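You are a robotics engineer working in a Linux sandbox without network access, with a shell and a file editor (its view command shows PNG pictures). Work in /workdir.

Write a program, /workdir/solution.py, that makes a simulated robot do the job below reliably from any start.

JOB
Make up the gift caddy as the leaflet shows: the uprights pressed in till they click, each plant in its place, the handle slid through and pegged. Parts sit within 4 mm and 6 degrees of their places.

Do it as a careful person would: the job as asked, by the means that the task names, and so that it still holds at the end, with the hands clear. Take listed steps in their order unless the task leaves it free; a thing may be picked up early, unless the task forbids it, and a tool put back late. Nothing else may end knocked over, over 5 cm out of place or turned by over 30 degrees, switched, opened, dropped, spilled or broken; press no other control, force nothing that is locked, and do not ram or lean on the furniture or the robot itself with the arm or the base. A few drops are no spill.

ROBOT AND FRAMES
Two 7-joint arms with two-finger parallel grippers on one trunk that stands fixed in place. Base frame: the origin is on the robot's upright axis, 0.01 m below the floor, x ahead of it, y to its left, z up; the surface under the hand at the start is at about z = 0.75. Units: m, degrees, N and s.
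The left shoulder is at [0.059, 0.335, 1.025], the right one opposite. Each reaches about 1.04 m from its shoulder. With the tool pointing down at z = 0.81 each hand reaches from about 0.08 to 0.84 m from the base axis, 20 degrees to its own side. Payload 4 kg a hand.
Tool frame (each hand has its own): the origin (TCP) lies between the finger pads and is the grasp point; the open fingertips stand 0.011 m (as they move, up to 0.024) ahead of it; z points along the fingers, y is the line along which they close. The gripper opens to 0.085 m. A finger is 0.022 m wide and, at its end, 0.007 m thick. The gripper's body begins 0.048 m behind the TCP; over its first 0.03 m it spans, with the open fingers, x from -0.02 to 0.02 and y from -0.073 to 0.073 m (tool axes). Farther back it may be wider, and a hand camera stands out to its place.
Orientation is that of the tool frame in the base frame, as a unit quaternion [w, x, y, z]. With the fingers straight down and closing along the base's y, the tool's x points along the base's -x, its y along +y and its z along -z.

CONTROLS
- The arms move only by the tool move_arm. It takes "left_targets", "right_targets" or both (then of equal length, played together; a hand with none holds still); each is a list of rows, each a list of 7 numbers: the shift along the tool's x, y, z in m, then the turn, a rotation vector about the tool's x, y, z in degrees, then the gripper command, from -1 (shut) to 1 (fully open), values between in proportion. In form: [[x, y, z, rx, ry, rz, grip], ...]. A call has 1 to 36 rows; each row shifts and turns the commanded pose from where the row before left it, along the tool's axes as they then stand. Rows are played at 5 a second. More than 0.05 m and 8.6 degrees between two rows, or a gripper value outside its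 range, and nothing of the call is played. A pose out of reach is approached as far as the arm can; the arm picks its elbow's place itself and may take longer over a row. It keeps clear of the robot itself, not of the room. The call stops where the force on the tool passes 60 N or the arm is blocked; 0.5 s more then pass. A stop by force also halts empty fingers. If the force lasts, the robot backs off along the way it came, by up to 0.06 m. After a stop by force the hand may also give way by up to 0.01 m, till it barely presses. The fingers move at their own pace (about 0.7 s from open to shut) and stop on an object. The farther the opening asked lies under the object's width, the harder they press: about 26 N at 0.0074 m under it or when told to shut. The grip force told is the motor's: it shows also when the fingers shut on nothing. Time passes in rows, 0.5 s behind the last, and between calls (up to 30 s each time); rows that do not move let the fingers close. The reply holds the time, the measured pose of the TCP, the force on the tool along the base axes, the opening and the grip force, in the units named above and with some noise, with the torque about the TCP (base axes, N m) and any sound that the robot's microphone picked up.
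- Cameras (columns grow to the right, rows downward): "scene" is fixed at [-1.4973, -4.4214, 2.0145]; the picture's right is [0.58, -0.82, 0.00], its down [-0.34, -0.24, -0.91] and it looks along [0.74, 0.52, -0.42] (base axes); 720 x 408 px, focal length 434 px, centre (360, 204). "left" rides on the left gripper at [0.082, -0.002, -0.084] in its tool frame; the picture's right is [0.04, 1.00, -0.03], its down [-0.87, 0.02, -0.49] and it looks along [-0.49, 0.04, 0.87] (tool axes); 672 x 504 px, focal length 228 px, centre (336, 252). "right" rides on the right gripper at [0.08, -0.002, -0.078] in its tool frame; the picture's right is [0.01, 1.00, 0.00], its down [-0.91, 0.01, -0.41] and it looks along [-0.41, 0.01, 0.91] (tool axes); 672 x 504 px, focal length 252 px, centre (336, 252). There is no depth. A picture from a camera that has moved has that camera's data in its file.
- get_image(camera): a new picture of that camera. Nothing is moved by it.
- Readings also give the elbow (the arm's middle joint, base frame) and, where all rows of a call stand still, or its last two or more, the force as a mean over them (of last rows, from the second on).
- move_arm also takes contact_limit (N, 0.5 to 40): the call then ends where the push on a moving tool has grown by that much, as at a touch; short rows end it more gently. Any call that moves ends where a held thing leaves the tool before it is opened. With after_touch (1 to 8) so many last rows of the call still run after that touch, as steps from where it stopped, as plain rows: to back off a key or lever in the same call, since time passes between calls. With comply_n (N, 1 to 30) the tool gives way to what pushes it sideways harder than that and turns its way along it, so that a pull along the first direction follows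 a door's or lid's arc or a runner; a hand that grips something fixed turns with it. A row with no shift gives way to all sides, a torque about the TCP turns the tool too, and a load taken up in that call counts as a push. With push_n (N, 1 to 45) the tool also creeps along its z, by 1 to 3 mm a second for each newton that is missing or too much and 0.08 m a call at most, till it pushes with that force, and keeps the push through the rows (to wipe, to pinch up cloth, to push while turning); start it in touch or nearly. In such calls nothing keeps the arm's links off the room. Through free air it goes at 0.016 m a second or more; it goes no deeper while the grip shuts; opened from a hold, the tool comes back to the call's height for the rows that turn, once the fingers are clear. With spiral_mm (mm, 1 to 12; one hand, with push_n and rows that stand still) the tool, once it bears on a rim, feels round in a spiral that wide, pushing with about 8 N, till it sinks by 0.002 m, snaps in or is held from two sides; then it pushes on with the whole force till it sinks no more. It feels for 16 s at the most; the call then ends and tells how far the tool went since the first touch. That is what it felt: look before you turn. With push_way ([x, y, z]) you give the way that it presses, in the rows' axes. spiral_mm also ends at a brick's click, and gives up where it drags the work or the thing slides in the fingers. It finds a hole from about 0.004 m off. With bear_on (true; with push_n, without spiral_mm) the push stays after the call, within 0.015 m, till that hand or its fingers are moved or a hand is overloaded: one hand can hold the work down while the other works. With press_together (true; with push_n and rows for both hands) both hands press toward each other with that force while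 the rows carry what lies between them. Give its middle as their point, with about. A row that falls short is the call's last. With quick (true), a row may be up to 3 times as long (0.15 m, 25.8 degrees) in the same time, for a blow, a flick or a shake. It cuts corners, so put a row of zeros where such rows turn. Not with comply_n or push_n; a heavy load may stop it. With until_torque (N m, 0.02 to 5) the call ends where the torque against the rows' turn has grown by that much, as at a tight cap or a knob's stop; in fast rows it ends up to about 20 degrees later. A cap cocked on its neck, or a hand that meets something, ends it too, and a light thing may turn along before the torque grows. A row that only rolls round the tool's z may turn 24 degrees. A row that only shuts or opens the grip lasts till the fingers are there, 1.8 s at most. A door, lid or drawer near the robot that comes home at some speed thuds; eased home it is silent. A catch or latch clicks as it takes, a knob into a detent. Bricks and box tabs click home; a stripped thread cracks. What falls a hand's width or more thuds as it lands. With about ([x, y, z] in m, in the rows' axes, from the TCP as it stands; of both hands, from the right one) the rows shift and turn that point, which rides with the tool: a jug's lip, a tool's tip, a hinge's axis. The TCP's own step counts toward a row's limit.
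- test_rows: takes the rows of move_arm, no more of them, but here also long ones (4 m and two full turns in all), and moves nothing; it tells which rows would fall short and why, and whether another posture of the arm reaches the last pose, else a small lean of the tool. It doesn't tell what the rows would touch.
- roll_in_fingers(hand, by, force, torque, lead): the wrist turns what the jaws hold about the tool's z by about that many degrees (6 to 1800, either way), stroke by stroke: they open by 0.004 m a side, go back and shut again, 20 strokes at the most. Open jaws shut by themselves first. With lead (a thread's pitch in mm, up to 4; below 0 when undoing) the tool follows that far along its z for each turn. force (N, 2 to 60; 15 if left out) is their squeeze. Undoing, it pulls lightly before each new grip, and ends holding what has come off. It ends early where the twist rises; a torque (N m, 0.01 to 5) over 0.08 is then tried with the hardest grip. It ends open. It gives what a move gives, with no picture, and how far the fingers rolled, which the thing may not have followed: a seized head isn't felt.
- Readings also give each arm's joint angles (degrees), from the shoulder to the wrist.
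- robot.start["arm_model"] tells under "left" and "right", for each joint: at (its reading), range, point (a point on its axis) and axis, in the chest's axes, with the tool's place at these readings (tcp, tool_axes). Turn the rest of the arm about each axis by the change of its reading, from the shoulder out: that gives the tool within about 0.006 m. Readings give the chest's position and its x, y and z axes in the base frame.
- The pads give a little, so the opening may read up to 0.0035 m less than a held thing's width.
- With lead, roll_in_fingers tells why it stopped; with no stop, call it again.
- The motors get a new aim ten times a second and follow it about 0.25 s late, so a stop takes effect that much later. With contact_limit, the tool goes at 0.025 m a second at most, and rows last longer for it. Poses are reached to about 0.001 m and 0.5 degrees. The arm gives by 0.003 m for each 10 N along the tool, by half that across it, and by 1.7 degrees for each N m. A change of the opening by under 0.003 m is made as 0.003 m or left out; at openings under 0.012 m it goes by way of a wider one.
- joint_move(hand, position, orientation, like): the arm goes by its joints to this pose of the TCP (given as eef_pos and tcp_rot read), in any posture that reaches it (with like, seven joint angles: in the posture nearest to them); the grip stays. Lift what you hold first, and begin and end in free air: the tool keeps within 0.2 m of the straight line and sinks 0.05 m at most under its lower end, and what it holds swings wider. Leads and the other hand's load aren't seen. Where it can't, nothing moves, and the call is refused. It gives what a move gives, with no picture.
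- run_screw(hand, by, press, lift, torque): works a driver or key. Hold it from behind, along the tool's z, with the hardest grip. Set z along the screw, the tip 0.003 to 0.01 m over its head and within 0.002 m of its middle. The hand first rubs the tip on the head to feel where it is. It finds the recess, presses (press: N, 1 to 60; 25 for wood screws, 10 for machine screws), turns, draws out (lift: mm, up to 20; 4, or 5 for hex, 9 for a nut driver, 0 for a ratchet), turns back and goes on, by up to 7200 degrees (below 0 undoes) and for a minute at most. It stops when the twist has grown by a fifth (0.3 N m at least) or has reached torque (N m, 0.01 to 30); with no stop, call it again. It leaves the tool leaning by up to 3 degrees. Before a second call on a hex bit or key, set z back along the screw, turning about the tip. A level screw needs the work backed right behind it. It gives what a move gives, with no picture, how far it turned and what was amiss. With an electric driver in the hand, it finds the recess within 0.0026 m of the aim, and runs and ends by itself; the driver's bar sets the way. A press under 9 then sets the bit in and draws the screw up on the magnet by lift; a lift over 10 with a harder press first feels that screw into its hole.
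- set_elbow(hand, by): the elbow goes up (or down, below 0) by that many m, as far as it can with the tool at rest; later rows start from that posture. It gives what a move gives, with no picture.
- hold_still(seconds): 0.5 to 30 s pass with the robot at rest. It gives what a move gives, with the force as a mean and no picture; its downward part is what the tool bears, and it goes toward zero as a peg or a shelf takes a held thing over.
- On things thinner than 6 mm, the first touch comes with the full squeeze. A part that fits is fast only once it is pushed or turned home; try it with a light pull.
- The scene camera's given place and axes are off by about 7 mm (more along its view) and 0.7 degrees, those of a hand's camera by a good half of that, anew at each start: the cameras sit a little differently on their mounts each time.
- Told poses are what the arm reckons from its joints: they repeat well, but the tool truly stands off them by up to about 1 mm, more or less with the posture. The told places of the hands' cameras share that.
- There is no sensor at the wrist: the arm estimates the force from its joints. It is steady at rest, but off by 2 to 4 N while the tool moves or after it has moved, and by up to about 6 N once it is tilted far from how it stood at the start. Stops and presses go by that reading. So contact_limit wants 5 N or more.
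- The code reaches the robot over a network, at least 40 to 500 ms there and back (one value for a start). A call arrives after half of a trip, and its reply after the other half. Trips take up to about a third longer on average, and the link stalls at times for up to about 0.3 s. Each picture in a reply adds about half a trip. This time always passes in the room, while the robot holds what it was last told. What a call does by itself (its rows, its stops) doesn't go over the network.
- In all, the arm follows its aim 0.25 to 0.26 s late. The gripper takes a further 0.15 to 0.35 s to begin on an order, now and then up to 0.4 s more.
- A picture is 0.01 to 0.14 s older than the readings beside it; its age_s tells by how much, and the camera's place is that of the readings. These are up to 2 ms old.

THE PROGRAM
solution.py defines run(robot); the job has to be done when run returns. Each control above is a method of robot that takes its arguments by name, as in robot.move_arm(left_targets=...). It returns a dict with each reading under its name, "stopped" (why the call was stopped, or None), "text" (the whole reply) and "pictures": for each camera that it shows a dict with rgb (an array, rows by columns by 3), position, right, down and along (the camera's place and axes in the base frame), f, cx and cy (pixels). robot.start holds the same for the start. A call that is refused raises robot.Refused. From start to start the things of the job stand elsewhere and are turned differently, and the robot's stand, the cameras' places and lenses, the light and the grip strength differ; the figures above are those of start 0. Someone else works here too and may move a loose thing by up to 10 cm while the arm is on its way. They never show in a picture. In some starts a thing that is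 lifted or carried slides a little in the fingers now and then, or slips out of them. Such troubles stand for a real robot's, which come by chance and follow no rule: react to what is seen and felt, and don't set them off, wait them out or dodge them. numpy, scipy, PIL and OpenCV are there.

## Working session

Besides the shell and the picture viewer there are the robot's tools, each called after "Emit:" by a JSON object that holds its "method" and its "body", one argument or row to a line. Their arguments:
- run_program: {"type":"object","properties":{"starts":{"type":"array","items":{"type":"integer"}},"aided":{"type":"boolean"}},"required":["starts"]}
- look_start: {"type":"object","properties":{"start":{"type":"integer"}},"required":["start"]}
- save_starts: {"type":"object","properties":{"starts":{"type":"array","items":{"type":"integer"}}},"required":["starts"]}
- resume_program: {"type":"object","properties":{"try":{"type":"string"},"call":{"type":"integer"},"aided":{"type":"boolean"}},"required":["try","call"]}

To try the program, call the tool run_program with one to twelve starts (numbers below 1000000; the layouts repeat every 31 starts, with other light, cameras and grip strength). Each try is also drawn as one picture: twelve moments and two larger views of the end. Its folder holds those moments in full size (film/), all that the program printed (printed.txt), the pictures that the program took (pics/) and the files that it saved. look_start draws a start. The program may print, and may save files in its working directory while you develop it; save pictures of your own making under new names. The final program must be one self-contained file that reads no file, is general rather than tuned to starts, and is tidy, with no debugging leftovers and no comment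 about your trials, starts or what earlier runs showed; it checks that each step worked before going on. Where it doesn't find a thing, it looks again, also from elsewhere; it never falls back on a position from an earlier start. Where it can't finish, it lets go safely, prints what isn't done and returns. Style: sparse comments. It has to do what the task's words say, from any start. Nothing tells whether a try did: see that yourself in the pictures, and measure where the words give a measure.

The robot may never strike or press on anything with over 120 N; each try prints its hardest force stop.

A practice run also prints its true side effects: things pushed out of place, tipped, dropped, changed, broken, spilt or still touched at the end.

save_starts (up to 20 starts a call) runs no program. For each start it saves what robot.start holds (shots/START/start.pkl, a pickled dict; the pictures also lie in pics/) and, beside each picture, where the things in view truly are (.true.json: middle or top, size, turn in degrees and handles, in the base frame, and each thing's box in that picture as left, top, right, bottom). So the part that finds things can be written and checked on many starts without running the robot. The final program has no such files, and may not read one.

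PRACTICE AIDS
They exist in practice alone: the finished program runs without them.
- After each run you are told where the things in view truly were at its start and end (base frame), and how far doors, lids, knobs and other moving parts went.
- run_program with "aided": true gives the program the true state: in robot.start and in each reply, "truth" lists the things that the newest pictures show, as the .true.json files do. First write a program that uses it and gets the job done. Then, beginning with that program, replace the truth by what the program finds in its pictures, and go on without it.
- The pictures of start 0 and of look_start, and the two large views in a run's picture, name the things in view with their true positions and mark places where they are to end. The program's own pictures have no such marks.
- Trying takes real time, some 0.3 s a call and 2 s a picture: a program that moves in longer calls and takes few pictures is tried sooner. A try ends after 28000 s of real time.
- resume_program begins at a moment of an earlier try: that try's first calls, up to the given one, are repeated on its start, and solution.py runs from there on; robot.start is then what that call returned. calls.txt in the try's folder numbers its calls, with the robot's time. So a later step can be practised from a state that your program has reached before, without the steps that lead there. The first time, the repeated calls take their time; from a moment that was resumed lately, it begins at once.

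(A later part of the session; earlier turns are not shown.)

```bash
cd /workdir && ls && wc -l dev/*.py && cat dev/p1_geom.py
```

```text
dev
pics
runs
shots
solution.py
start0
   39 dev/ba.py
   15 dev/e1.py
   24 dev/e2.py
   18 dev/e3.py
   23 dev/e4.py
   30 dev/e5.py
   27 dev/e6.py
   20 dev/e7.py
   10 dev/m2.py
   34 dev/meas.py
   14 dev/mont.py
  272 dev/p1_geom.py
  137 dev/p3_arm.py
   15 dev/tab.py
   50 dev/x_base.py
  728 total
"""Makes up the gift caddy: uprights, plants, handle bar and pegs."""
import itertools
from functools import lru_cache

import cv2
import numpy as np
from scipy import ndimage
from scipy.optimize import least_squares
from scipy.spatial.transform import Rotation

HANDS = ("left", "right")
SIDE = {"left": 1, "right": -1}
OTHER = {"left": "right", "right": "left"}
X, Y, Z = np.eye(3)
OPEN = 0.085


# ---------------------------------------------------------------- geometry

def unit(v):
    v = np.asarray(v, float)
    return v / (np.linalg.norm(v, axis=-1, keepdims=True) + 1e-12)


def dist(a, b=0.0):
    return float(np.linalg.norm(np.subtract(a, b)))


def turn(axis, degrees):
    return Rotation.from_rotvec(np.multiply(axis, degrees), degrees=True).as_matrix()


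def rotvec(R):
    return Rotation.from_matrix(R).as_rotvec(degrees=True)


def frame(p=(0, 0, 0), R=np.eye(3)):
    T = np.eye(4)
    T[:3, :3], T[:3, 3] = R, p
    return T


def inv(T):
    return frame(-T[:3, :3].T @ T[:3, 3], T[:3, :3].T)


def carry(T, points):
    return np.asarray(points) @ T[:3, :3].T + T[:3, 3]


def shifted(T, by):
    return frame(T[:3, 3] + by, T[:3, :3])


def heading(v):
    return float(np.degrees(np.arctan2(v[1], v[0])))


def level(degrees):
    return turn(Z, degrees)[:, 0]


def angle(a, b):
    return np.degrees(np.arccos(np.clip(np.sum(unit(a) * unit(b), -1), -1, 1)))


def swing(a, b):
    """The least rotation that takes direction a to b."""
    axis = np.cross(a, b)
    return turn(unit(axis) if dist(axis) > 1e-9 else unit(np.cross(a, (0.3, 0.5, 0.8))), angle(a, b))


def tool_down(yaw, pitch=0.0):
    return turn(Z, yaw) @ turn(Y, -pitch) @ np.diag([-1.0, 1.0, -1.0])


class Solid:
    """A union of rounded boxes."""

    def __init__(self, centre, axes, half, radius):
        self.centre, self.axes = np.reshape(centre, (-1, 3)), np.reshape(axes, (-1, 3, 3))
        self.half, self.radius = np.reshape(half, (-1, 3)), np.reshape(radius, -1)

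    def __add__(self, other):
        return Solid(*(np.concatenate([a, b]) for a, b in zip(vars(self).values(), vars(other).values())))

    def at(self, T, scale=1.0):
        return Solid(carry(T, self.centre * scale), T[:3, :3] @ self.axes, self.half * scale, self.radius * scale)

    def each(self):
        return zip(self.centre, self.axes, self.half, self.radius)

    def distance(self, points, beyond=0.1):
        flat = np.reshape(points, (-1, 3))
        best = np.full(len(flat), beyond)
        for c, R, h, r in self.each():
            span = np.abs(R) @ h + r + beyond
            near = np.flatnonzero(np.abs(flat[:, 2] - c[2]) < span[2])
            near = near[(np.abs(flat[near, 0] - c[0]) < span[0]) & (np.abs(flat[near, 1] - c[1]) < span[1])]
            q = np.abs((flat[near] - c) @ R) - h
            d = np.sqrt((np.maximum(q, 0) ** 2).sum(1)) + np.minimum(q.max(1, initial=-1), 0) - r
            best[near] = np.minimum(best[near], d)
        return best.reshape(np.shape(points)[:-1])

    def hides(self, eye, points, pad=0.0):
        rays = np.reshape(points, (-1, 3)) - eye
        hidden = np.zeros(len(rays), bool)
        for c, R, h, r in self.each():
            if r > 0 and not h.any():
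                t = np.clip(rays @ (c - eye) / (rays ** 2).sum(1), 0, 1)
                hidden |= np.linalg.norm(eye + t[:, None] * rays - c, axis=1) < r + pad
                continue
            o, d, h = (eye - c) @ R, rays @ R + 1e-12, h + r + pad
            a, b = (-h - o) / d, (h - o) / d
            enter, leave = np.minimum(a, b).max(1), np.maximum(a, b).min(1)
            hidden |= (enter < leave) & (enter > 0) & (enter < 1)
        return hidden.reshape(np.shape(points)[:-1])

    def balls(self, step=0.012):
        """Points along the boxes' edges, each with its box's radius."""
        points, radii = [], []
        for c, R, h, r in self.each():
            ticks = [np.linspace(-e, e, int(np.ceil(2 * e / max(step, 0.6 * r))) + 1) for e in h]
            grid = np.array(list(itertools.product(*ticks)))
            grid = grid[(np.abs(grid) >= h - 1e-9).sum(1) >= 2]
            points.append(grid @ R.T + c)
            radii.append(np.full(len(grid), r))
        return np.concatenate(points), np.concatenate(radii)


NOTHING = Solid([], [], [], [])


def box(low, high, radius=0.0):
    low, high = np.array(low, float), np.array(high, float)
    return Solid((low + high) / 2, np.eye(3), np.abs(high - low) / 2, radius)


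def rod(a, b, radius):
    return Solid(np.add(a, b) / 2, swing(Z, np.subtract(b, a)), (0, 0, dist(a, b) / 2), radius)


def ball(centre, radius):
    return box(centre, centre, radius)


def union(solids):
    return sum(solids, NOTHING)


# ---------------------------------------------------------------- the robot's shape and reach

def fingertip(width):
    return float(np.interp(width, [0, 0.03, 0.05, 0.064, 0.075, 0.085], [0.024, 0.0235, 0.021, 0.018, 0.015, 0.011]))


@lru_cache(None)
def fingers(mm):
    w, tip = mm / 2000, fingertip(mm / 1000)
    joint = np.array([np.interp(mm, [0, 30, 64, 85], v) for v in
                      ([0.054, 0.058, 0.062, 0.064], [-0.062, -0.070, -0.082, -0.090])])
    parts = [box((-0.02, -0.031, -0.095), (0.02, 0.031, -0.048))]
    for s in (1, -1):
        def link(a, b, half_x, half_y):
            a, b = np.array([0, s * a[0], a[1]]), np.array([0, s * b[0], b[1]])
            z = unit(b - a)
            return Solid((a + b) / 2, np.c_[X, np.cross(z, X), z], (half_x, half_y, dist(a, b) / 2 + 0.006), 0.0)
        parts += [box((-0.011, s * w, tip - 0.006), (0.011, s * (w + 0.0075), tip)),
                  box((-0.011, s * w, tip - 0.04), (0.011, s * (w + 0.012), tip - 0.006)),
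                  link((w + 0.024, tip - 0.049), joint, 0.0135, 0.007),
                  link((w + 0.009, tip - 0.044), (0.0127, -0.083), 0.0195, 0.006)]
    return union(parts)


HAND_BODY = rod((0, 0, -0.122), (0, 0, -0.27), 0.039)
HAND_CAMERAS = (box((0.07, -0.014, -0.11), (0.092, 0.014, -0.086), 0.01) + rod((0.04, 0, -0.12), (0.07, 0, -0.11), 0.01)
                + box((0.04, -0.036, -0.158), (0.068, 0.036, -0.138), 0.011))


@lru_cache(None)
def hand_balls(mm):
    return (fingers(mm) + HAND_BODY + HAND_CAMERAS).balls()


def hand_solid(width):
    return fingers(round(width * 1000)) + HAND_BODY


UPPER_ARM, FOREARM, WRIST_TO_TCP = 0.420, 0.3135, 0.3095
JOINT_LOW = np.array([-175, -126, -175, 12, -175, -117, -175.0])
JOINT_HIGH = np.array([175, 126, 175, 145, 175, 117, 175.0])
FLANGE = np.diag([-1.0, -1.0, 1.0])


def zyz(a, b, c):
    angles = np.stack(np.broadcast_arrays(a, b, c), -1)
    return Rotation.from_euler("ZYZ", angles.reshape(-1, 3), degrees=True).as_matrix().reshape(angles.shape + (3,))


def zyz_angles(R, branch):
    a = np.arctan2(branch * R[..., 1, 2], branch * R[..., 0, 2])
    c = np.arctan2(branch * R[..., 2, 1], -branch * R[..., 2, 0])
    return np.degrees(a), branch * np.degrees(np.arccos(np.clip(R[..., 2, 2], -1, 1))), np.degrees(c)


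class Chain:
    """An arm as a ball shoulder, an elbow and a ball wrist. A style is (elbow swivel, shoulder branch, wrist branch)."""
    STYLES = np.array(list(itertools.product((-35, -20, -5, 10, 25, 40, 55, 70), (1, -1), (1, -1))), float)

    def __init__(self, side, shoulder):
        self.side, self.shoulder = side, shoulder

    def forward(self, q):
        """Tool poses, elbows and wrists."""
        q, s = np.moveaxis(np.asarray(q, float), -1, 0), self.side
        upper = zyz(-s * q[0], q[1], s * q[2])
        fore = upper @ zyz(0.0, q[3], 0.0)
        R = fore @ zyz(s * q[4], q[5], s * q[6]) @ FLANGE
        elbow = self.shoulder + UPPER_ARM * upper[..., 2]
        wrist = elbow + FOREARM * fore[..., 2]
        T = np.zeros(R.shape[:-2] + (4, 4))
        T[..., :3, :3], T[..., :3, 3], T[..., 3, 3] = R, wrist + WRIST_TO_TCP * R[..., 2], 1
        return T, elbow, wrist

    def inverse(self, T, style):
        """Joint angles; the elbow's is zero where the pose is out of reach."""
        reach = T[..., :3, 3] - WRIST_TO_TCP * T[..., :3, 2] - self.shoulder
        d = np.clip(np.linalg.norm(reach, axis=-1, keepdims=True), 0.12, UPPER_ARM + FOREARM - 1e-6)
        u, swivel = unit(reach), np.radians(style[..., :1])
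        up = unit(Z - u * u[..., 2:])
        out = np.cos(swivel) * up + np.sin(swivel) * self.side * np.cross(up, u)
        along = (UPPER_ARM ** 2 - FOREARM ** 2 + d ** 2) / (2 * d)
        z = (u * along + out * np.sqrt(np.maximum(UPPER_ARM ** 2 - along ** 2, 0))) / UPPER_ARM
        y = np.cross(out, u)
        upper = np.stack([np.cross(y, z), y, z], -1)
        j4 = np.degrees(np.arccos((d[..., 0] ** 2 - UPPER_ARM ** 2 - FOREARM ** 2) / (2 * UPPER_ARM * FOREARM)))
        j1, j2, j3 = zyz_angles(upper, style[..., 1])
        fore = upper @ zyz(0.0, j4, 0.0)
        j5, j6, j7 = zyz_angles(np.swapaxes(fore, -1, -2) @ T[..., :3, :3] @ FLANGE, style[..., 2])
        s = self.side
        return np.stack(np.broadcast_arrays(-s * j1, j2, s * j3, j4, s * j5, j6, s * j7), -1)

    def ease(self, q):
        """1 for a posture well clear of the joints' ends and of lock-ups, below 0 for one that won't do."""
        room = (np.minimum(q - JOINT_LOW, JOINT_HIGH - q) - (10, 5, 10, 6, 10, 4, 10)) / (25, 20, 25, 20, 25, 12, 25)
        locks = (np.abs(q[..., [1, 5]]) - 10) / 14
        return np.minimum(np.minimum(room.min(-1), locks.min(-1)), 1.0)

    def styles(self, poses):
        """For each style: the joint angles along the poses, and what holding that style is worth."""
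        q = self.inverse(np.reshape(poses, (1, -1, 4, 4)), self.STYLES[:, None])
        ease = self.ease(q).min(1)
        ease[np.abs(np.diff(q, axis=1)).max((1, 2), initial=0) > 60] = -1
        worth = ease - np.abs(self.STYLES[:, 0] - 10) / 120 - np.abs(q[:, 0, [0, 2, 4]]).sum(1) / 700 + 2
        return q, np.where(ease > 0, worth, -1.0)

    def balls(self, elbow, wrist):
        t = np.linspace(0, 1, 7)[:, None]
        elbow, wrist = elbow[..., None, :], wrist[..., None, :]
        points = np.concatenate([wrist + t * (elbow - wrist), elbow + t[1:5] * (self.shoulder - elbow)], axis=-2)
        return points, np.full(11, 0.056)


def blend(A, B, step=0.04, degrees=7.0):
    """Poses on the straight way from A (left out) to B."""
    spin = rotvec(A[:3, :3].T @ B[:3, :3])
    n = int(max(dist(A[:3, 3], B[:3, 3]) / step, dist(spin) / degrees)) + 1
    t = np.arange(1, n + 1)[:, None] / n
    poses = np.tile(np.eye(4), (n, 1, 1))
    poses[:, :3, :3] = A[:3, :3] @ Rotation.from_rotvec(t * spin, degrees=True).as_matrix()
    poses[:, :3, 3] = A[:3, 3] + t * (B[:3, 3] - A[:3, 3])
    return poses
```

```bash
cd /workdir && cat dev/p3_arm.py dev/e6.py dev/ba.py dev/meas.py dev/mont.py
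```

```text
# ---------------------------------------------------------------- the arms

class Trouble(Exception):
    """A step didn't go as planned."""


class Arm:
    def __init__(self, rig, name):
        self.rig, self.name = rig, name
        start = rig.reply
        axes = np.array(start["chest axes"], float).T
        self.shoulder = np.array(start["chest position"]) + axes @ np.array([0.059, 0.333 * SIDE[name], 0.0])
        self.chain = Chain(SIDE[name], self.shoulder)
        self.aim = self.pose
        self.opening = float(np.clip(self.width, 0, OPEN))
        self.correction = np.eye(4)
        self.mounts = []
        self.held = None

    def reading(self, key):
        return self.rig.reply[f"{self.name}_{key}"]

    @property
    def pose(self):
        w, x, y, z = self.reading("tcp_rot")
        return frame(self.reading("eef_pos"), Rotation.from_quat([x, y, z, w]).as_matrix())

    @property
    def width(self):
        return float(self.reading("grip_width"))

    @property
    def force(self):
        return np.array(self.reading("contact_force"), float)

    @property
    def told_mount(self):
        mounts = np.array(self.mounts)
        return frame(mounts[:, :3, 3].mean(0), Rotation.from_matrix(mounts[:, :3, :3]).mean().as_matrix())

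    @property
    def mount(self):
        return self.told_mount @ self.correction

    @property
    def joints(self):
        return np.array(self.reading("joint angles"), float)

    def solid(self):
        T, elbow = self.pose, np.array(self.reading("elbow"))
        wrist = carry(T, (0, 0, -WRIST_TO_TCP))
        return ((hand_solid(self.width) + HAND_CAMERAS).at(T) + rod(wrist, elbow, 0.056)
                + rod(elbow, self.shoulder, 0.056) + rod(self.shoulder, self.shoulder - 0.3 * Z, 0.056))

    def rows(self, poses):
        rows, last = [], self.aim
        for T in poses:
            step = inv(last) @ T
            rows.append([float(v) for v in (*step[:3, 3], *rotvec(step[:3, :3]), 2 * self.opening / OPEN - 1)])
            last = T
        return rows

    def play(self, poses, loaded=False, **options):
        """Runs through the poses; returns why it stopped early, or None."""
        for i in range(0, len(poses), 36):
            part = poses[i:i + 36]
            reply = self.rig.call("move_arm", **{f"{self.name}_targets": self.rows(part)}, **options)
            short = next((f"{k}: {v}" for k, v in reply.items() if "out of reach" in k), None)
            why = reply["stopped"] or short
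            off = inv(part[-1]) @ self.pose
            if why or (not loaded and (dist(off[:3, 3]) > 0.003 or dist(rotvec(off[:3, :3])) > 1.5)):
                self.aim = self.pose
            else:
                self.aim = part[-1] @ frame(off[:3, 3] * 0.2 * (not loaded), turn(rotvec(off[:3, :3]), 0.2 * (not loaded)))
            if why:
                return why
        return None

    def line(self, goal, step=0.04, degrees=7.0, **options):
        return self.play(blend(self.aim, goal, step, degrees), **options)

    def rest(self, rows=1, **options):
        return self.play([self.aim] * rows, **options)

    def grip(self, opening, **options):
        self.opening = float(np.clip(opening, 0, OPEN))
        self.rest(2, **options)
        return self.width

    def swing_to(self, goal, joints):
        """Goes by the joints; returns why it didn't get there, or None."""
        x, y, z, w = Rotation.from_matrix(goal[:3, :3]).as_quat()
        try:
            reply = self.rig.call("joint_move", hand=self.name, position=[float(v) for v in goal[:3, 3]],
                                  orientation=[float(v) for v in (w, x, y, z)], like=[float(v) for v in joints])
        except self.rig.robot.Refused as refusal:
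            return f"refused: {refusal}"
        off = inv(goal) @ self.pose
        arrived = not reply["stopped"] and dist(off[:3, 3]) < 0.004 and dist(rotvec(off[:3, :3])) < 2
        self.aim = goal if arrived else self.pose
        return reply["stopped"]

    def reaches(self, poses):
        """Asks the robot whether it can follow the poses."""
        keep = np.unique(np.linspace(-1, len(poses) - 1, min(len(poses), 30) + 1).round().astype(int))[1:]
        try:
            reply = self.rig.robot.test_rows(**{f"{self.name}_targets": self.rows([poses[i] for i in keep])})
        except self.rig.robot.Refused:
            return True
        return not any("fall short" in key for key in reply)

    def snap(self):
        picture = self.rig.call("get_image", camera=self.name)["pictures"][self.name]
        return self.view_of(picture)

    def view_of(self, picture):
        U, _, V = np.linalg.svd(np.c_[picture["right"], picture["down"], picture["along"]])
        told = frame(picture["position"], U @ V)
        self.mounts.append(inv(self.pose) @ told)
        tool = told @ inv(self.told_mount)
        blind = hand_solid(self.width).at(tool) + self.rig.arms[OTHER[self.name]].solid()
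        return View(self.name, picture, told, self.correction, tool, blind)


class Rig:
    def __init__(self, robot):
        self.robot, self.reply = robot, dict(robot.start)
        self.heard = []
        self.arms = {hand: Arm(self, hand) for hand in HANDS}

    def call(self, control, **arguments):
        reply = getattr(self.robot, control)(**arguments)
        self.reply.update(reply)
        self.heard += [str(reply["heard"])] if reply.get("heard") else []
        return reply
import pickle,time
class View:
    def __init__(s,hand,picture,told,corr,tool,blind):
        s.d=dict(hand=hand,picture=picture,told=told,tool=tool,blind=vars(blind))
SURVEY={'right':[(0.50,-0.10,1.08,-5,14),(0.45,-0.30,1.08,-5,30),(0.58,-0.12,1.09,-80,5),(0.65,-0.25,1.10,180,-6),(0.62,-0.52,1.10,170,0),(0.58,-0.60,1.09,80,8),(0.46,-0.56,1.08,10,8)],
        'left':[(0.48,0.34,1.08,-15,10),(0.45,0.14,1.08,0,30),(0.52,-0.02,1.08,5,10),(0.58,0.04,1.10,75,12),(0.65,0.16,1.10,180,-6),(0.60,0.42,1.09,275,5)]}
def run(robot):
    rig=Rig(robot); out=[]; truth={}
    def tr():
        for t in rig.reply.get('truth',[]): truth[(t['name'],tuple(t['centre']))]=t
    for h in HANDS: rig.arms[h].view_of(robot.start['pictures'][h])
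    def go(a,T):
        q,w=a.chain.styles(T); q=q[:,0]; k=np.argmax(np.where(w>0,w-np.abs(q-a.joints).max(1)/400,-9)); t0=rig.reply['time_s']; q0=a.joints
        why=a.swing_to(T,q[k]); e=inv(T)@a.pose
        print(a.name[0],why,'w %.1f'%w[k],a.chain.STYLES[k],np.round(q[k]).astype(int),np.round(a.joints-q[k]).astype(int),'dq %.0f t %.1f'%(np.abs(q0-a.joints).max(),rig.reply['time_s']-t0),'err %.1f %.2f'%(dist(e[:3,3])*1000,dist(rotvec(e[:3,:3]))))
        a.line(T); a.rest()
    def park(a): go(a,frame((0.28,0.72*SIDE[a.name],1.10),tool_down(130*SIDE[a.name])))
    for h in HANDS:
        a=rig.arms[h]; a.line(shifted(a.aim,Z*(1.1-a.aim[2,3])))
    park(rig.arms['left'])
    for h in ('right','left'):
        a=rig.arms[h]
        for x,y,z,yaw,pitch in SURVEY[h]:
            go(a,frame((x,y,z),tool_down(yaw,pitch)))
            out.append(a.snap().d); tr()
        park(a)
    pickle.dump(dict(views=out,truth=list(truth.values())),open('survey.pkl','wb'))
import pickle,sys,cv2,numpy as np,itertools
from scipy.optimize import least_squares
from scipy.spatial.transform import Rotation as Rot
np.set_printoptions(precision=4,suppress=True,linewidth=200)
def camRC(p,c):
    R=np.c_[p['right'],p['down'],p['along']]; U,_,V=np.linalg.svd(R); R=U@V
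    return R@Rot.from_rotvec(c[3:6]).as_matrix(), p['position']+R@c[:3]
def rays(p,c,uv):
    R,C=camRC(p,c); f=p['f']*(1+c[6])
    n=(uv-[p['cx']+c[8],p['cy']+c[9]])/f
    n=n*(1+c[7]*(n**2).sum(1,keepdims=True))
    d=np.c_[n,np.ones(len(n))]@R.T
    return C,d/np.linalg.norm(d,axis=1,keepdims=True)
def calib(S,free=(0,1,2,3,4,5),verbose=True):
    sift=cv2.SIFT_create(3000,contrastThreshold=0.015); K=[]
    for p in S:
        g=cv2.cvtColor(p['rgb'],cv2.COLOR_RGB2GRAY)
        k,d=sift.detectAndCompute(g,None); K.append((np.array([q.pt for q in k])+0.5-0.25,d))
    M=[]
    def res1(c,i,j,a,b):
        C1,d1=rays(S[i],c,a);C2,d2=rays(S[j],c,b); B=C2-C1;B/=np.linalg.norm(B)
        n=np.cross(B,d1); n2=np.cross(B,d2)
        return (n*d2).sum(1)/np.sqrt((n**2).sum(1)+(n2**2).sum(1))*250
    for i,j in itertools.combinations(range(len(S)),2):
        if np.linalg.norm(S[i]['position']-S[j]['position'])<0.03: continue
        m=[a for a,b in cv2.BFMatcher().knnMatch(K[i][1],K[j][1],2) if a.distance<0.7*b.distance]
        if len(m)<10: continue
        a=K[i][0][[q.queryIdx for q in m]];b=K[j][0][[q.trainIdx for q in m]]
        ok=(np.abs(res1(np.zeros(10),i,j,a,b))<6)&(np.linalg.norm(a-b,axis=1)>3)
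        if ok.sum()>10: M.append((i,j,a[ok],b[ok]))
    free=list(free)
    def full(x): c=np.zeros(10);c[free]=x;return c
    f=lambda x:np.concatenate([res1(full(x),*m) for m in M])
    r=least_squares(f,np.zeros(len(free)),loss='cauchy',f_scale=0.4,x_scale=0.001)
    if verbose: print(len(r.fun),len(M),'med',np.median(np.abs(f(0*r.x))),np.median(np.abs(r.fun)),full(r.x))
    return full(r.x)
if __name__=='__main__':
    S=[p for p in pickle.load(open(sys.argv[1],'rb')) if p['hand']==sys.argv[2]]
    calib(S); calib(S,range(7)); calib(S,range(8)); calib(S,range(10))
import sys; sys.path.insert(0,'dev')
from ba import *
def proj(p,c,X):
    R,C=camRC(p,c); q=(X-C)@R
    return q[...,:2]/q[...,2:]*p['f']+[p['cx'],p['cy']]
def plane(p,c,o,a,b,ar,br,res=0.0002,grid=0.01):
    A=np.arange(ar[0],ar[1],res)+res/2;B=np.arange(br[1],br[0],-res)-res/2
    X=np.array(o)+A[None,:,None]*np.array(a)+B[:,None,None]*np.array(b)
    uv=(proj(p,c,X)-0.5).astype(np.float32)
    im=cv2.remap(p['rgb'],uv[...,0],uv[...,1],cv2.INTER_CUBIC)
    im=(255*(im/255.)**0.7).astype(np.uint8)
    if grid:
        ov=im.copy()
        for k in range(int(np.ceil(ar[0]/grid)),int(ar[1]/grid)+1):
            x=int(round((k*grid-ar[0])/res)); cv2.line(ov,(x,0),(x,len(B)),(255,255,0),1); cv2.putText(im,str(int(round(k*grid*1000))),(x+1,10),0,0.33,(255,0,0)); cv2.putText(ov,str(int(round(k*grid*1000))),(x+1,10),0,0.33,(255,0,0))
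        for k in range(int(np.ceil(br[0]/grid)),int(br[1]/grid)+1):
            y=int(round((br[1]-k*grid)/res)); cv2.line(ov,(0,y),(len(A),y),(255,255,0),1); cv2.putText(im,str(int(round(k*grid*1000))),(1,y-1),0,0.33,(255,0,0)); cv2.putText(ov,str(int(round(k*grid*1000))),(1,y-1),0,0.33,(255,0,0))
        im=cv2.addWeighted(im,0.7,ov,0.3,0)
    return im
def save(fn,ims,ax=1):
    n=max(i.shape[1-ax] for i in ims)
    ims=[np.pad(i,((0,n-i.shape[0]),(0,4),(0,0)) if ax==1 else ((0,4),(0,n-i.shape[1]),(0,0))) for i in ims]
    cv2.imwrite(fn,np.concatenate(ims,ax)[...,::-1])
def ax(d): return np.array([np.cos(np.radians(d)),np.sin(np.radians(d)),0])
Z=np.array([0,0,1.])
if __name__=='__main__':
    S=pickle.load(open('runs/005_start0/shots.pkl','rb'))
    cr=np.r_[0.0011,-0.0062,0.0014,0,0.0039,0.0042]; cl=np.r_[-0.0029,0.0012,-0.0006,0.0097,0.0033,-0.0074]
    save('pics/a.png',[plane(S[3],cr,[0.673,-0.03,0.7915],ax(96),ax(186),(-.145,.145),(-.095,.095))])
    save('pics/b.png',[plane(S[4],cr,np.array([0.621,-0.217,0.754])+0.0062*ax(102),ax(12),Z,(-.04,.04),(0,.21),0.00025),
        plane(S[9],cr,np.array([0.445,-0.108,0.771]),ax(7),ax(-83),(-.02,.02),(.11,.17),0.0001,0.005),
        plane(S[10],cr,np.array([0.45,-0.329,0.75]),ax(0),Z,(-.02,.02),(-.005,.055),0.0001,0.005),
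        plane(S[12],cl,np.array([0.742,0.311,0.75]),ax(90),Z,(-.04,.04),(-.01,.155),0.0002),
        plane(S[15],cl,np.array([0.424,0.185,0.75]),ax(0),Z,(-.04,.04),(-.01,.155),0.0002)])
import sys
from PIL import Image, ImageDraw
def mont(files,out,cols=3,rot=180,w=640,labels=None):
    ims=[Image.open(f).convert('RGB') if isinstance(f,str) else Image.fromarray(f) for f in files]
    h=int(w*ims[0].height/ims[0].width)
    rows=(len(ims)+cols-1)//cols
    M=Image.new('RGB',(cols*w,rows*h))
    for i,im in enumerate(ims):
        im=im.rotate(rot).resize((w,h),Image.LANCZOS)
        ImageDraw.Draw(im).text((5,5),(labels[i] if labels else files[i] if isinstance(files[i],str) else str(i)),fill=(255,255,0))
        M.paste(im,((i%cols)*w,(i//cols)*h))
    M.save(out)
if __name__=='__main__':
    mont(sys.argv[4:],sys.argv[1],int(sys.argv[2]),w=int(sys.argv[3]))
```

```bash
cd /workdir && cat dev/tab.txt | cut -c1-200 | head -150; ls runs; ls runs/012_start0 runs/012_start0/pics
```

```text
== start 0 [0.5026, 0.2059, 1.0467] [0.4867, -0.2409, 1.0679]
  cam left [ 0.082 -0.001 -0.084] [-0.49  0.04  0.87] 228.1
  cam right [ 0.08  -0.003 -0.078] [-0.41  0.01  0.91] 252.0
   handle bar [0.445, -0.108, 0.76] [0.319, 0.017, 0.021] -83.0 0 [0.75, 0.771]
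   handle peg [0.45, -0.329, 0.772] [0.017, 0.017, 0.045] -77.0 0 [0.75, 0.794]
   handle peg [0.806, -0.195, 0.772] [0.017, 0.017, 0.045] 1.0 0 [0.75, 0.794]
   handle upright [0.621, -0.217, 0.851] [0.012, 0.058, 0.195] 102.0 0 [0.754, 0.949]
   handle upright [0.635, -0.283, 0.851] [0.012, 0.058, 0.195] 102.0 0 [0.754, 0.949]
   mini cyclamen [0.424, 0.185, 0.811] [0.058, 0.057, 0.122] -143.0 0 [0.75, 0.871]
   mini cyclamen [0.532, 0.06, 0.811] [0.058, 0.057, 0.122] 18.0 0 [0.75, 0.871]
   mini heather [0.499, 0.13, 0.822] [0.058, 0.057, 0.144] 113.0 0 [0.75, 0.894]
   mini heather [0.659, 0.146, 0.819] [0.058, 0.057, 0.138] 153.0 0 [0.75, 0.888]
   mini heather [0.671, 0.461, 0.819] [0.058, 0.057, 0.138] -86.0 0 [0.75, 0.888]
   mini heather [0.742, 0.311, 0.822] [0.058, 0.057, 0.144] 46.0 0 [0.75, 0.894]
   parts holder [0.637, -0.293, 0.763] [0.207, 0.093, 0.027] -78.0 0 [0.75, 0.777]
   plant caddy [0.673, -0.03, 0.771] [0.265, 0.17, 0.041] 96.0 0 [0.75, 0.791]
== start 1 [0.4564, 0.0585, 1.0039] [0.4267, -0.3366, 1.0898]
  cam left [ 0.078  0.003 -0.081] [-0.35  0.06  0.93] 234.5
  cam right [ 0.076 -0.001 -0.079] [-0.41  0.01  0.91] 218.6
   handle bar [0.44, -0.33, 0.744] [0.304, 0.016, 0.02] -97.0 0 [0.734, 0.753]
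   handle peg [0.491, -0.299, 0.755] [0.016, 0.016, 0.042] -123.0 0 [0.734, 0.776]
   handle peg [0.6, -0.457, 0.755] [0.016, 0.016, 0.042] -27.0 0 [0.734, 0.776]
   handle upright [0.506, -0.512, 0.83] [0.012, 0.055, 0.186] 74.0 0 [0.738, 0.923]
   handle upright [0.524, -0.45, 0.83] [0.012, 0.055, 0.186] -108.0 0 [0.738, 0.923]
   mini cyclamen [0.498, 0.122, 0.792] [0.055, 0.054, 0.116] 52.0 0 [0.734, 0.85]
   mini cyclamen [0.604, -0.006, 0.792] [0.055, 0.054, 0.116] 125.0 0 [0.734, 0.85]
   mini heather [0.44, 0.011, 0.802] [0.055, 0.054, 0.137] -22.0 0 [0.734, 0.871]
   mini heather [0.698, 0.142, 0.8] [0.055, 0.055, 0.132] -165.0 0 [0.734, 0.865]
   mini heather [0.748, -0.032, 0.802] [0.055, 0.054, 0.137] -16.0 0 [0.734, 0.871]
   mini heather [0.807, 0.125, 0.8] [0.055, 0.055, 0.132] -145.0 0 [0.734, 0.865]
   parts holder [0.504, -0.522, 0.747] [0.198, 0.089, 0.026] -106.0 0 [0.734, 0.759]
   plant caddy [0.61, -0.206, 0.753] [0.253, 0.162, 0.04] -93.0 0 [0.734, 0.773]
== start 2 [0.5282, 0.1266, 1.0238] [0.4488, -0.3072, 1.0529]
  cam left [ 0.081  0.003 -0.08 ] [-0.35 -0.01  0.93] 226.5
  cam right [ 0.086  0.005 -0.081] [-0.36 -0.01  0.93] 220.7
   handle bar [0.451, -0.136, 0.741] [0.317, 0.016, 0.021] -103.0 0 [0.73, 0.751]
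   handle peg [0.609, -0.362, 0.752] [0.016, 0.016, 0.044] 20.0 0 [0.73, 0.775]
   handle peg [0.661, -0.405, 0.752] [0.016, 0.016, 0.044] 97.0 0 [0.73, 0.775]
   handle upright [0.522, -0.512, 0.831] [0.012, 0.058, 0.194] 90.0 0 [0.734, 0.928]
   handle upright [0.522, -0.445, 0.831] [0.012, 0.058, 0.194] 90.0 0 [0.734, 0.928]
   mini cyclamen [0.553, -0.082, 0.791] [0.058, 0.056, 0.121] 157.0 0 [0.73, 0.851]
   mini cyclamen [0.64, 0.167, 0.791] [0.058, 0.056, 0.121] -147.0 0 [0.73, 0.851]
   mini heather [0.567, 0.01, 0.799] [0.058, 0.057, 0.137] -166.0 0 [0.73, 0.868]
   mini heather [0.683, -0.007, 0.799] [0.058, 0.057, 0.137] -106.0 0 [0.73, 0.868]
   mini heather [0.71, -0.08, 0.802] [0.058, 0.056, 0.143] -33.0 0 [0.73, 0.873]
   mini heather [0.777, 0.13, 0.802] [0.058, 0.056, 0.143] 49.0 0 [0.73, 0.873]
   parts holder [0.522, -0.522, 0.744] [0.206, 0.093, 0.027] -90.0 0 [0.73, 0.757]
   plant caddy [0.67, -0.259, 0.751] [0.264, 0.169, 0.041] 161.0 0 [0.73, 0.771]
== start 3 [0.4281, 0.1668, 1.069] [0.4601, -0.2894, 1.0432]
  cam left [ 0.078 -0.005 -0.084] [-0.41  0.04  0.91] 259.2
  cam right [ 0.08  -0.002 -0.08 ] [-0.51 -0.03  0.86] 246.7
   handle bar [0.519, -0.2, 0.756] [0.324, 0.017, 0.021] -83.0 0 [0.745, 0.766]
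   handle peg [0.56, -0.381, 0.768] [0.017, 0.017, 0.045] 33.0 0 [0.745, 0.791]
   handle peg [0.732, -0.423, 0.768] [0.017, 0.017, 0.045] 46.0 0 [0.745, 0.791]
   handle upright [0.641, -0.42, 0.848] [0.013, 0.059, 0.198] 99.0 0 [0.749, 0.947]
   handle upright [0.652, -0.488, 0.848] [0.013, 0.059, 0.198] 99.0 0 [0.749, 0.947]
   mini cyclamen [0.539, 0.066, 0.807] [0.059, 0.058, 0.124] -176.0 0 [0.745, 0.869]
   mini cyclamen [0.585, -0.014, 0.807] [0.059, 0.058, 0.124] -49.0 0 [0.745, 0.869]
   mini heather [0.577, -0.23, 0.818] [0.059, 0.057, 0.146] -30.0 0 [0.745, 0.891]
   mini heather [0.66, 0.022, 0.818] [0.059, 0.057, 0.146] -120.0 0 [0.745, 0.891]
   mini heather [0.724, 0.224, 0.815] [0.059, 0.058, 0.14] -171.0 0 [0.745, 0.886]
   mini heather [0.788, 0.115, 0.815] [0.059, 0.058, 0.14] 59.0 0 [0.745, 0.886]
   parts holder [0.653, -0.498, 0.759] [0.21, 0.095, 0.027] -81.0 0 [0.745, 0.773]
   plant caddy [0.734, -0.163, 0.766] [0.269, 0.173, 0.042] 89.0 0 [0.745, 0.787]
== start 4 [0.4032, 0.2211, 1.0959] [0.5205, -0.1549, 1.0173]
  cam left [ 0.077  0.006 -0.085] [-0.39 -0.05  0.92] 217.2
  cam right [ 0.086 -0.005 -0.082] [-0.46 -0.02  0.89] 213.0
   handle bar [0.512, -0.083, 0.753] [0.304, 0.016, 0.02] -81.0 0 [0.743, 0.763]
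   handle peg [0.474, -0.179, 0.765] [0.016, 0.016, 0.042] -136.0 0 [0.743, 0.786]
   handle peg [0.751, -0.394, 0.765] [0.016, 0.016, 0.042] 41.0 0 [0.743, 0.786]
   handle upright [0.511, -0.337, 0.84] [0.012, 0.055, 0.186] 119.0 0 [0.747, 0.933]
   handle upright [0.541, -0.393, 0.84] [0.012, 0.055, 0.186] 119.0 0 [0.747, 0.933]
   mini cyclamen [0.498, 0.219, 0.801] [0.055, 0.054, 0.116] 99.0 0 [0.743, 0.859]
   mini cyclamen [0.617, 0.372, 0.801] [0.055, 0.054, 0.116] -77.0 0 [0.743, 0.859]
   mini heather [0.466, 0.331, 0.809] [0.055, 0.054, 0.132] 178.0 0 [0.743, 0.875]
   mini heather [0.571, 0.117, 0.809] [0.055, 0.054, 0.132] -173.0 0 [0.743, 0.875]
   mini heather [0.599, 0.227, 0.812] [0.055, 0.054, 0.137] -127.0 0 [0.743, 0.88]
   mini heather [0.685, 0.236, 0.812] [0.055, 0.054, 0.137] -96.0 0 [0.743, 0.88]
   parts holder [0.546, -0.402, 0.756] [0.197, 0.089, 0.026] -61.0 0 [0.743, 0.769]
   plant caddy [0.686, -0.099, 0.763] [0.253, 0.162, 0.039] -117.0 0 [0.743, 0.783]
== start 5 [0.5161, 0.1707, 1.033] [0.464, -0.2836, 1.0534]
  cam left [ 0.077 -0.006 -0.082] [-0.36 -0.07  0.93] 212.7
  cam right [ 0.074  0.001 -0.077] [-0.37 -0.05  0.93] 264.3
   handle bar [0.401, -0.133, 0.743] [0.329, 0.017, 0.021] 75.0 0 [0.732, 0.753]
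   handle peg [0.407, -0.66, 0.755] [0.017, 0.017, 0.046] 146.0 0 [0.732, 0.778]
   handle peg [0.455, -0.613, 0.755] [0.017, 0.017, 0.046] -52.0 0 [0.732, 0.778]
   handle upright [0.578, -0.461, 0.837] [0.013, 0.06, 0.201] 53.0 0 [0.736, 0.937]
   handle upright [0.62, -0.406, 0.837] [0.013, 0.06, 0.201] 53.0 0 [0.736, 0.937]
   mini cyclamen [0.395, 0.076, 0.795] [0.06, 0.058, 0.125] 10.0 0 [0.732, 0.857]
   mini cyclamen [0.497, 0.081, 0.795] [0.06, 0.058, 0.125] -98.0 0 [0.732, 0.857]
   mini heather [0.492, 0.192, 0.806] [0.06, 0.058, 0.148] 60.0 0 [0.732, 0.88]
   mini heather [0.553, 0.019, 0.803] [0.06, 0.059, 0.142] 137.0 0 [0.732, 0.874]
   mini heather [0.666, 0.136, 0.806] [0.06, 0.058, 0.148] 52.0 0 [0.732, 0.88]
   mini heather [0.683, 0.216, 0.803] [0.06, 0.059, 0.142] 109.0 0 [0.732, 0.874]
   parts holder [0.572, -0.469, 0.746] [0.214, 0.096, 0.028] -127.0 0 [0.732, 0.76]
   plant caddy [0.532, -0.196, 0.753] [0.273, 0.175, 0.043] 86.0 0 [0.732, 0.775]
== start 6 [0.5176, 0.1674, 1.0188] [0.4588, -0.2918, 1.019]
  cam left [ 0.081  0.001 -0.079] [-0.49  0.05  0.87] 224.3
  cam right [ 0.079  0.005 -0.079] [-0.46 -0.03  0.89] 239.4
   handle bar [0.452, -0.188, 0.742] [0.327, 0.017, 0.021] -96.0 0 [0.731, 0.753]
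   handle peg [0.463, -0.374, 0.754] [0.017, 0.017, 0.046] -4.0 0 [0.731, 0.777]
   handle upright [0.552, -0.388, 0.835] [0.013, 0.059, 0.2] 100.0 0 [0.736, 0.935]
   handle upright [0.564, -0.456, 0.835] [0.013, 0.059, 0.2] 100.0 0 [0.736, 0.935]
   mini cyclamen [0.537, 0.282, 0.794] [0.059, 0.058, 0.125] 156.0 0 [0.731, 0.856]
   mini cyclamen [0.627, 0.264, 0.794] [0.059, 0.058, 0.125] -149.0 0 [0.731, 0.856]
   mini heather [0.528, 0.11, 0.805] [0.059, 0.058, 0.147] -31.0 0 [0.731, 0.879]
   mini heather [0.613, 0.13, 0.805] [0.059, 0.058, 0.147] -142.0 0 [0.731, 0.879]
   mini heather [0.645, 0.013, 0.802] [0.059, 0.059, 0.142] -165.0 0 [0.731, 0.873]
   mini heather [0.776, 0.147, 0.802] [0.059, 0.059, 0.142] -36.0 0 [0.731, 0.873]
   parts holder [0.566, -0.466, 0.745] [0.212, 0.096, 0.028] -80.0 0 [0.731, 0.759]
   plant caddy [0.64, -0.187, 0.753] [0.272, 0.174, 0.042] 134.0 0 [0.731, 0.774]
== start 7 [0.531, 0.1147, 0.997] [0.5104, -0.3643, 1.0266]
  cam left [ 0.075  0.003 -0.081] [-0.41  0.02  0.91] 256.5
  cam right [ 0.078 -0.001 -0.08 ] [-0.43  0.06  0.9 ] 250.6
   handle bar [0.566, -0.3, 0.744] [0.318, 0.017, 0.021] -83.0 0 [0.734, 0.754]
   handle peg [0.587, -0.71, 0.756] [0.017, 0.017, 0.044] -159.0 0 [0.734, 0.778]
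   handle peg [0.644, -0.525, 0.756] [0.017, 0.017, 0.044] 54.0 0 [0.734, 0.778]
   handle upright [0.73, -0.542, 0.835] [0.012, 0.058, 0.194] 84.0 0 [0.738, 0.932]
   handle upright [0.736, -0.475, 0.835] [0.012, 0.058, 0.194] 82.0 0 [0.738, 0.932]
   mini cyclamen [0.571, 0.05, 0.794] [0.058, 0.057, 0.121] -55.0 0 [0.734, 0.855]
   mini cyclamen [0.825, -0.018, 0.794] [0.058, 0.057, 0.121] 103.0 0 [0.734, 0.855]
   mini heather [0.607, 0.158, 0.802] [0.058, 0.057, 0.138] 173.0 0 [0.734, 0.871]
   mini heather [0.67, -0.089, 0.805] [0.058, 0.056, 0.143] 114.0 0 [0.734, 0.877]
   mini heather [0.72, 0.089, 0.802] [0.058, 0.057, 0.138] -114.0 0 [0.734, 0.871]
   mini heather [0.777, 0.186, 0.805] [0.058, 0.056, 0.143] -177.0 0 [0.734, 0.877]
   parts holder [0.729, -0.552, 0.747] [0.207, 0.093, 0.027] -96.0 0 [0.734, 0.76]
   plant caddy [0.724, -0.287, 0.754] [0.264, 0.169, 0.041] -91.0 0 [0.734, 0.775]
== start 8 [0.5134, 0.179, 1.0295] [0.5058, -0.1993, 1.0066]
  cam left [ 0.076 -0.003 -0.082] [-0.43  0.04  0.9 ] 243.0
  cam right [ 0.081  0.006 -0.081] [-0.49 -0.01  0.87] 218.8
   handle bar [0.436, -0.118, 0.74] [0.312, 0.016, 0.02] -85.0 0 [0.73, 0.75]
   handle peg [0.68, -0.322, 0.752] [0.016, 0.016, 0.043] 147.0 0 [0.73, 0.774]
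   handle peg [0.709, -0.239, 0.752] [0.016, 0.016, 0.043] 132.0 0 [0.73, 0.774]
   handle upright [0.536, -0.461, 0.829] [0.012, 0.057, 0.19] 83.0 0 [0.734, 0.924]
   handle upright [0.545, -0.396, 0.829] [0.012, 0.057, 0.19] 83.0 0 [0.734, 0.924]
   leaflet [0.917, -0.163, 0.871] [0.445, 0.204, 0.281] -72.0 0 [0.73, 1.011]
   mini cyclamen [0.527, 0.342, 0.789] [0.057, 0.055, 0.119] 71.0 0 [0.73, 0.849]
   mini cyclamen [0.584, 0.203, 0.789] [0.057, 0.055, 0.119] -59.0 0 [0.73, 0.849]
   mini heather [0.437, 0.266, 0.8] [0.057, 0.055, 0.14] 21.0 0 [0.73, 0.87]
   mini heather [0.559, 0.045, 0.797] [0.057, 0.056, 0.135] 40.0 0 [0.73, 0.865]
   mini heather [0.631, 0.057, 0.8] [0.057, 0.055, 0.14] -45.0 0 [0.73, 0.87]
   mini heather [0.748, 0.23, 0.797] [0.057, 0.056, 0.135] -6.0 0 [0.73, 0.865]
   parts holder [0.535, -0.471, 0.743] [0.202, 0.091, 0.026] -97.0 0 [0.73, 0.756]
   plant caddy [0.568, -0.139, 0.75] [0.259, 0.166, 0.04] -83.0 0 [0.73, 0.771]
== start 9 [0.5018, 0.208, 1.0032] [0.4344, -0.1507, 1.0634]
  cam left [ 0.075 -0.006 -0.08 ] [-0.43 -0.02  0.9 ] 265.6
  cam right [ 0.08  -0.006 -0.081] [-0.38 -0.05  0.92] 260.2
   handle bar [0.49, -0.135, 0.742] [0.326, 0.017, 0.021] -86.0 0 [0.731, 0.753]
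   handle peg [0.53, -0.53, 0.754] [0.017, 0.017, 0.046] 10.0 0 [0.731, 0.777]
   handle peg [0.607, -0.373, 0.754] [0.017, 0.017, 0.046] -66.0 0 [0.731, 0.777]
002_start1
004_start0
005_start0
006_start0
007_start0
008_start0
009_start0
010_start0
011_start0
012_start0
runs/012_start0:
calls.txt
film
film.png
pics
printed.txt
solution.py
survey.pkl

runs/012_start0/pics:
000_left.json
000_left.png
000_right.json
000_right.png
000_scene.json
000_scene.png
011_right.json
011_right.png
016_right.json
016_right.png
021_right.json
021_right.png
026_right.json
026_right.png
031_right.json
031_right.png
036_right.json
036_right.png
041_right.json
041_right.png
050_left.json
050_left.png
055_left.json
055_left.png
060_left.json
060_left.png
065_left.json
065_left.png
070_left.json
070_left.png
075_left.json
075_left.png
```

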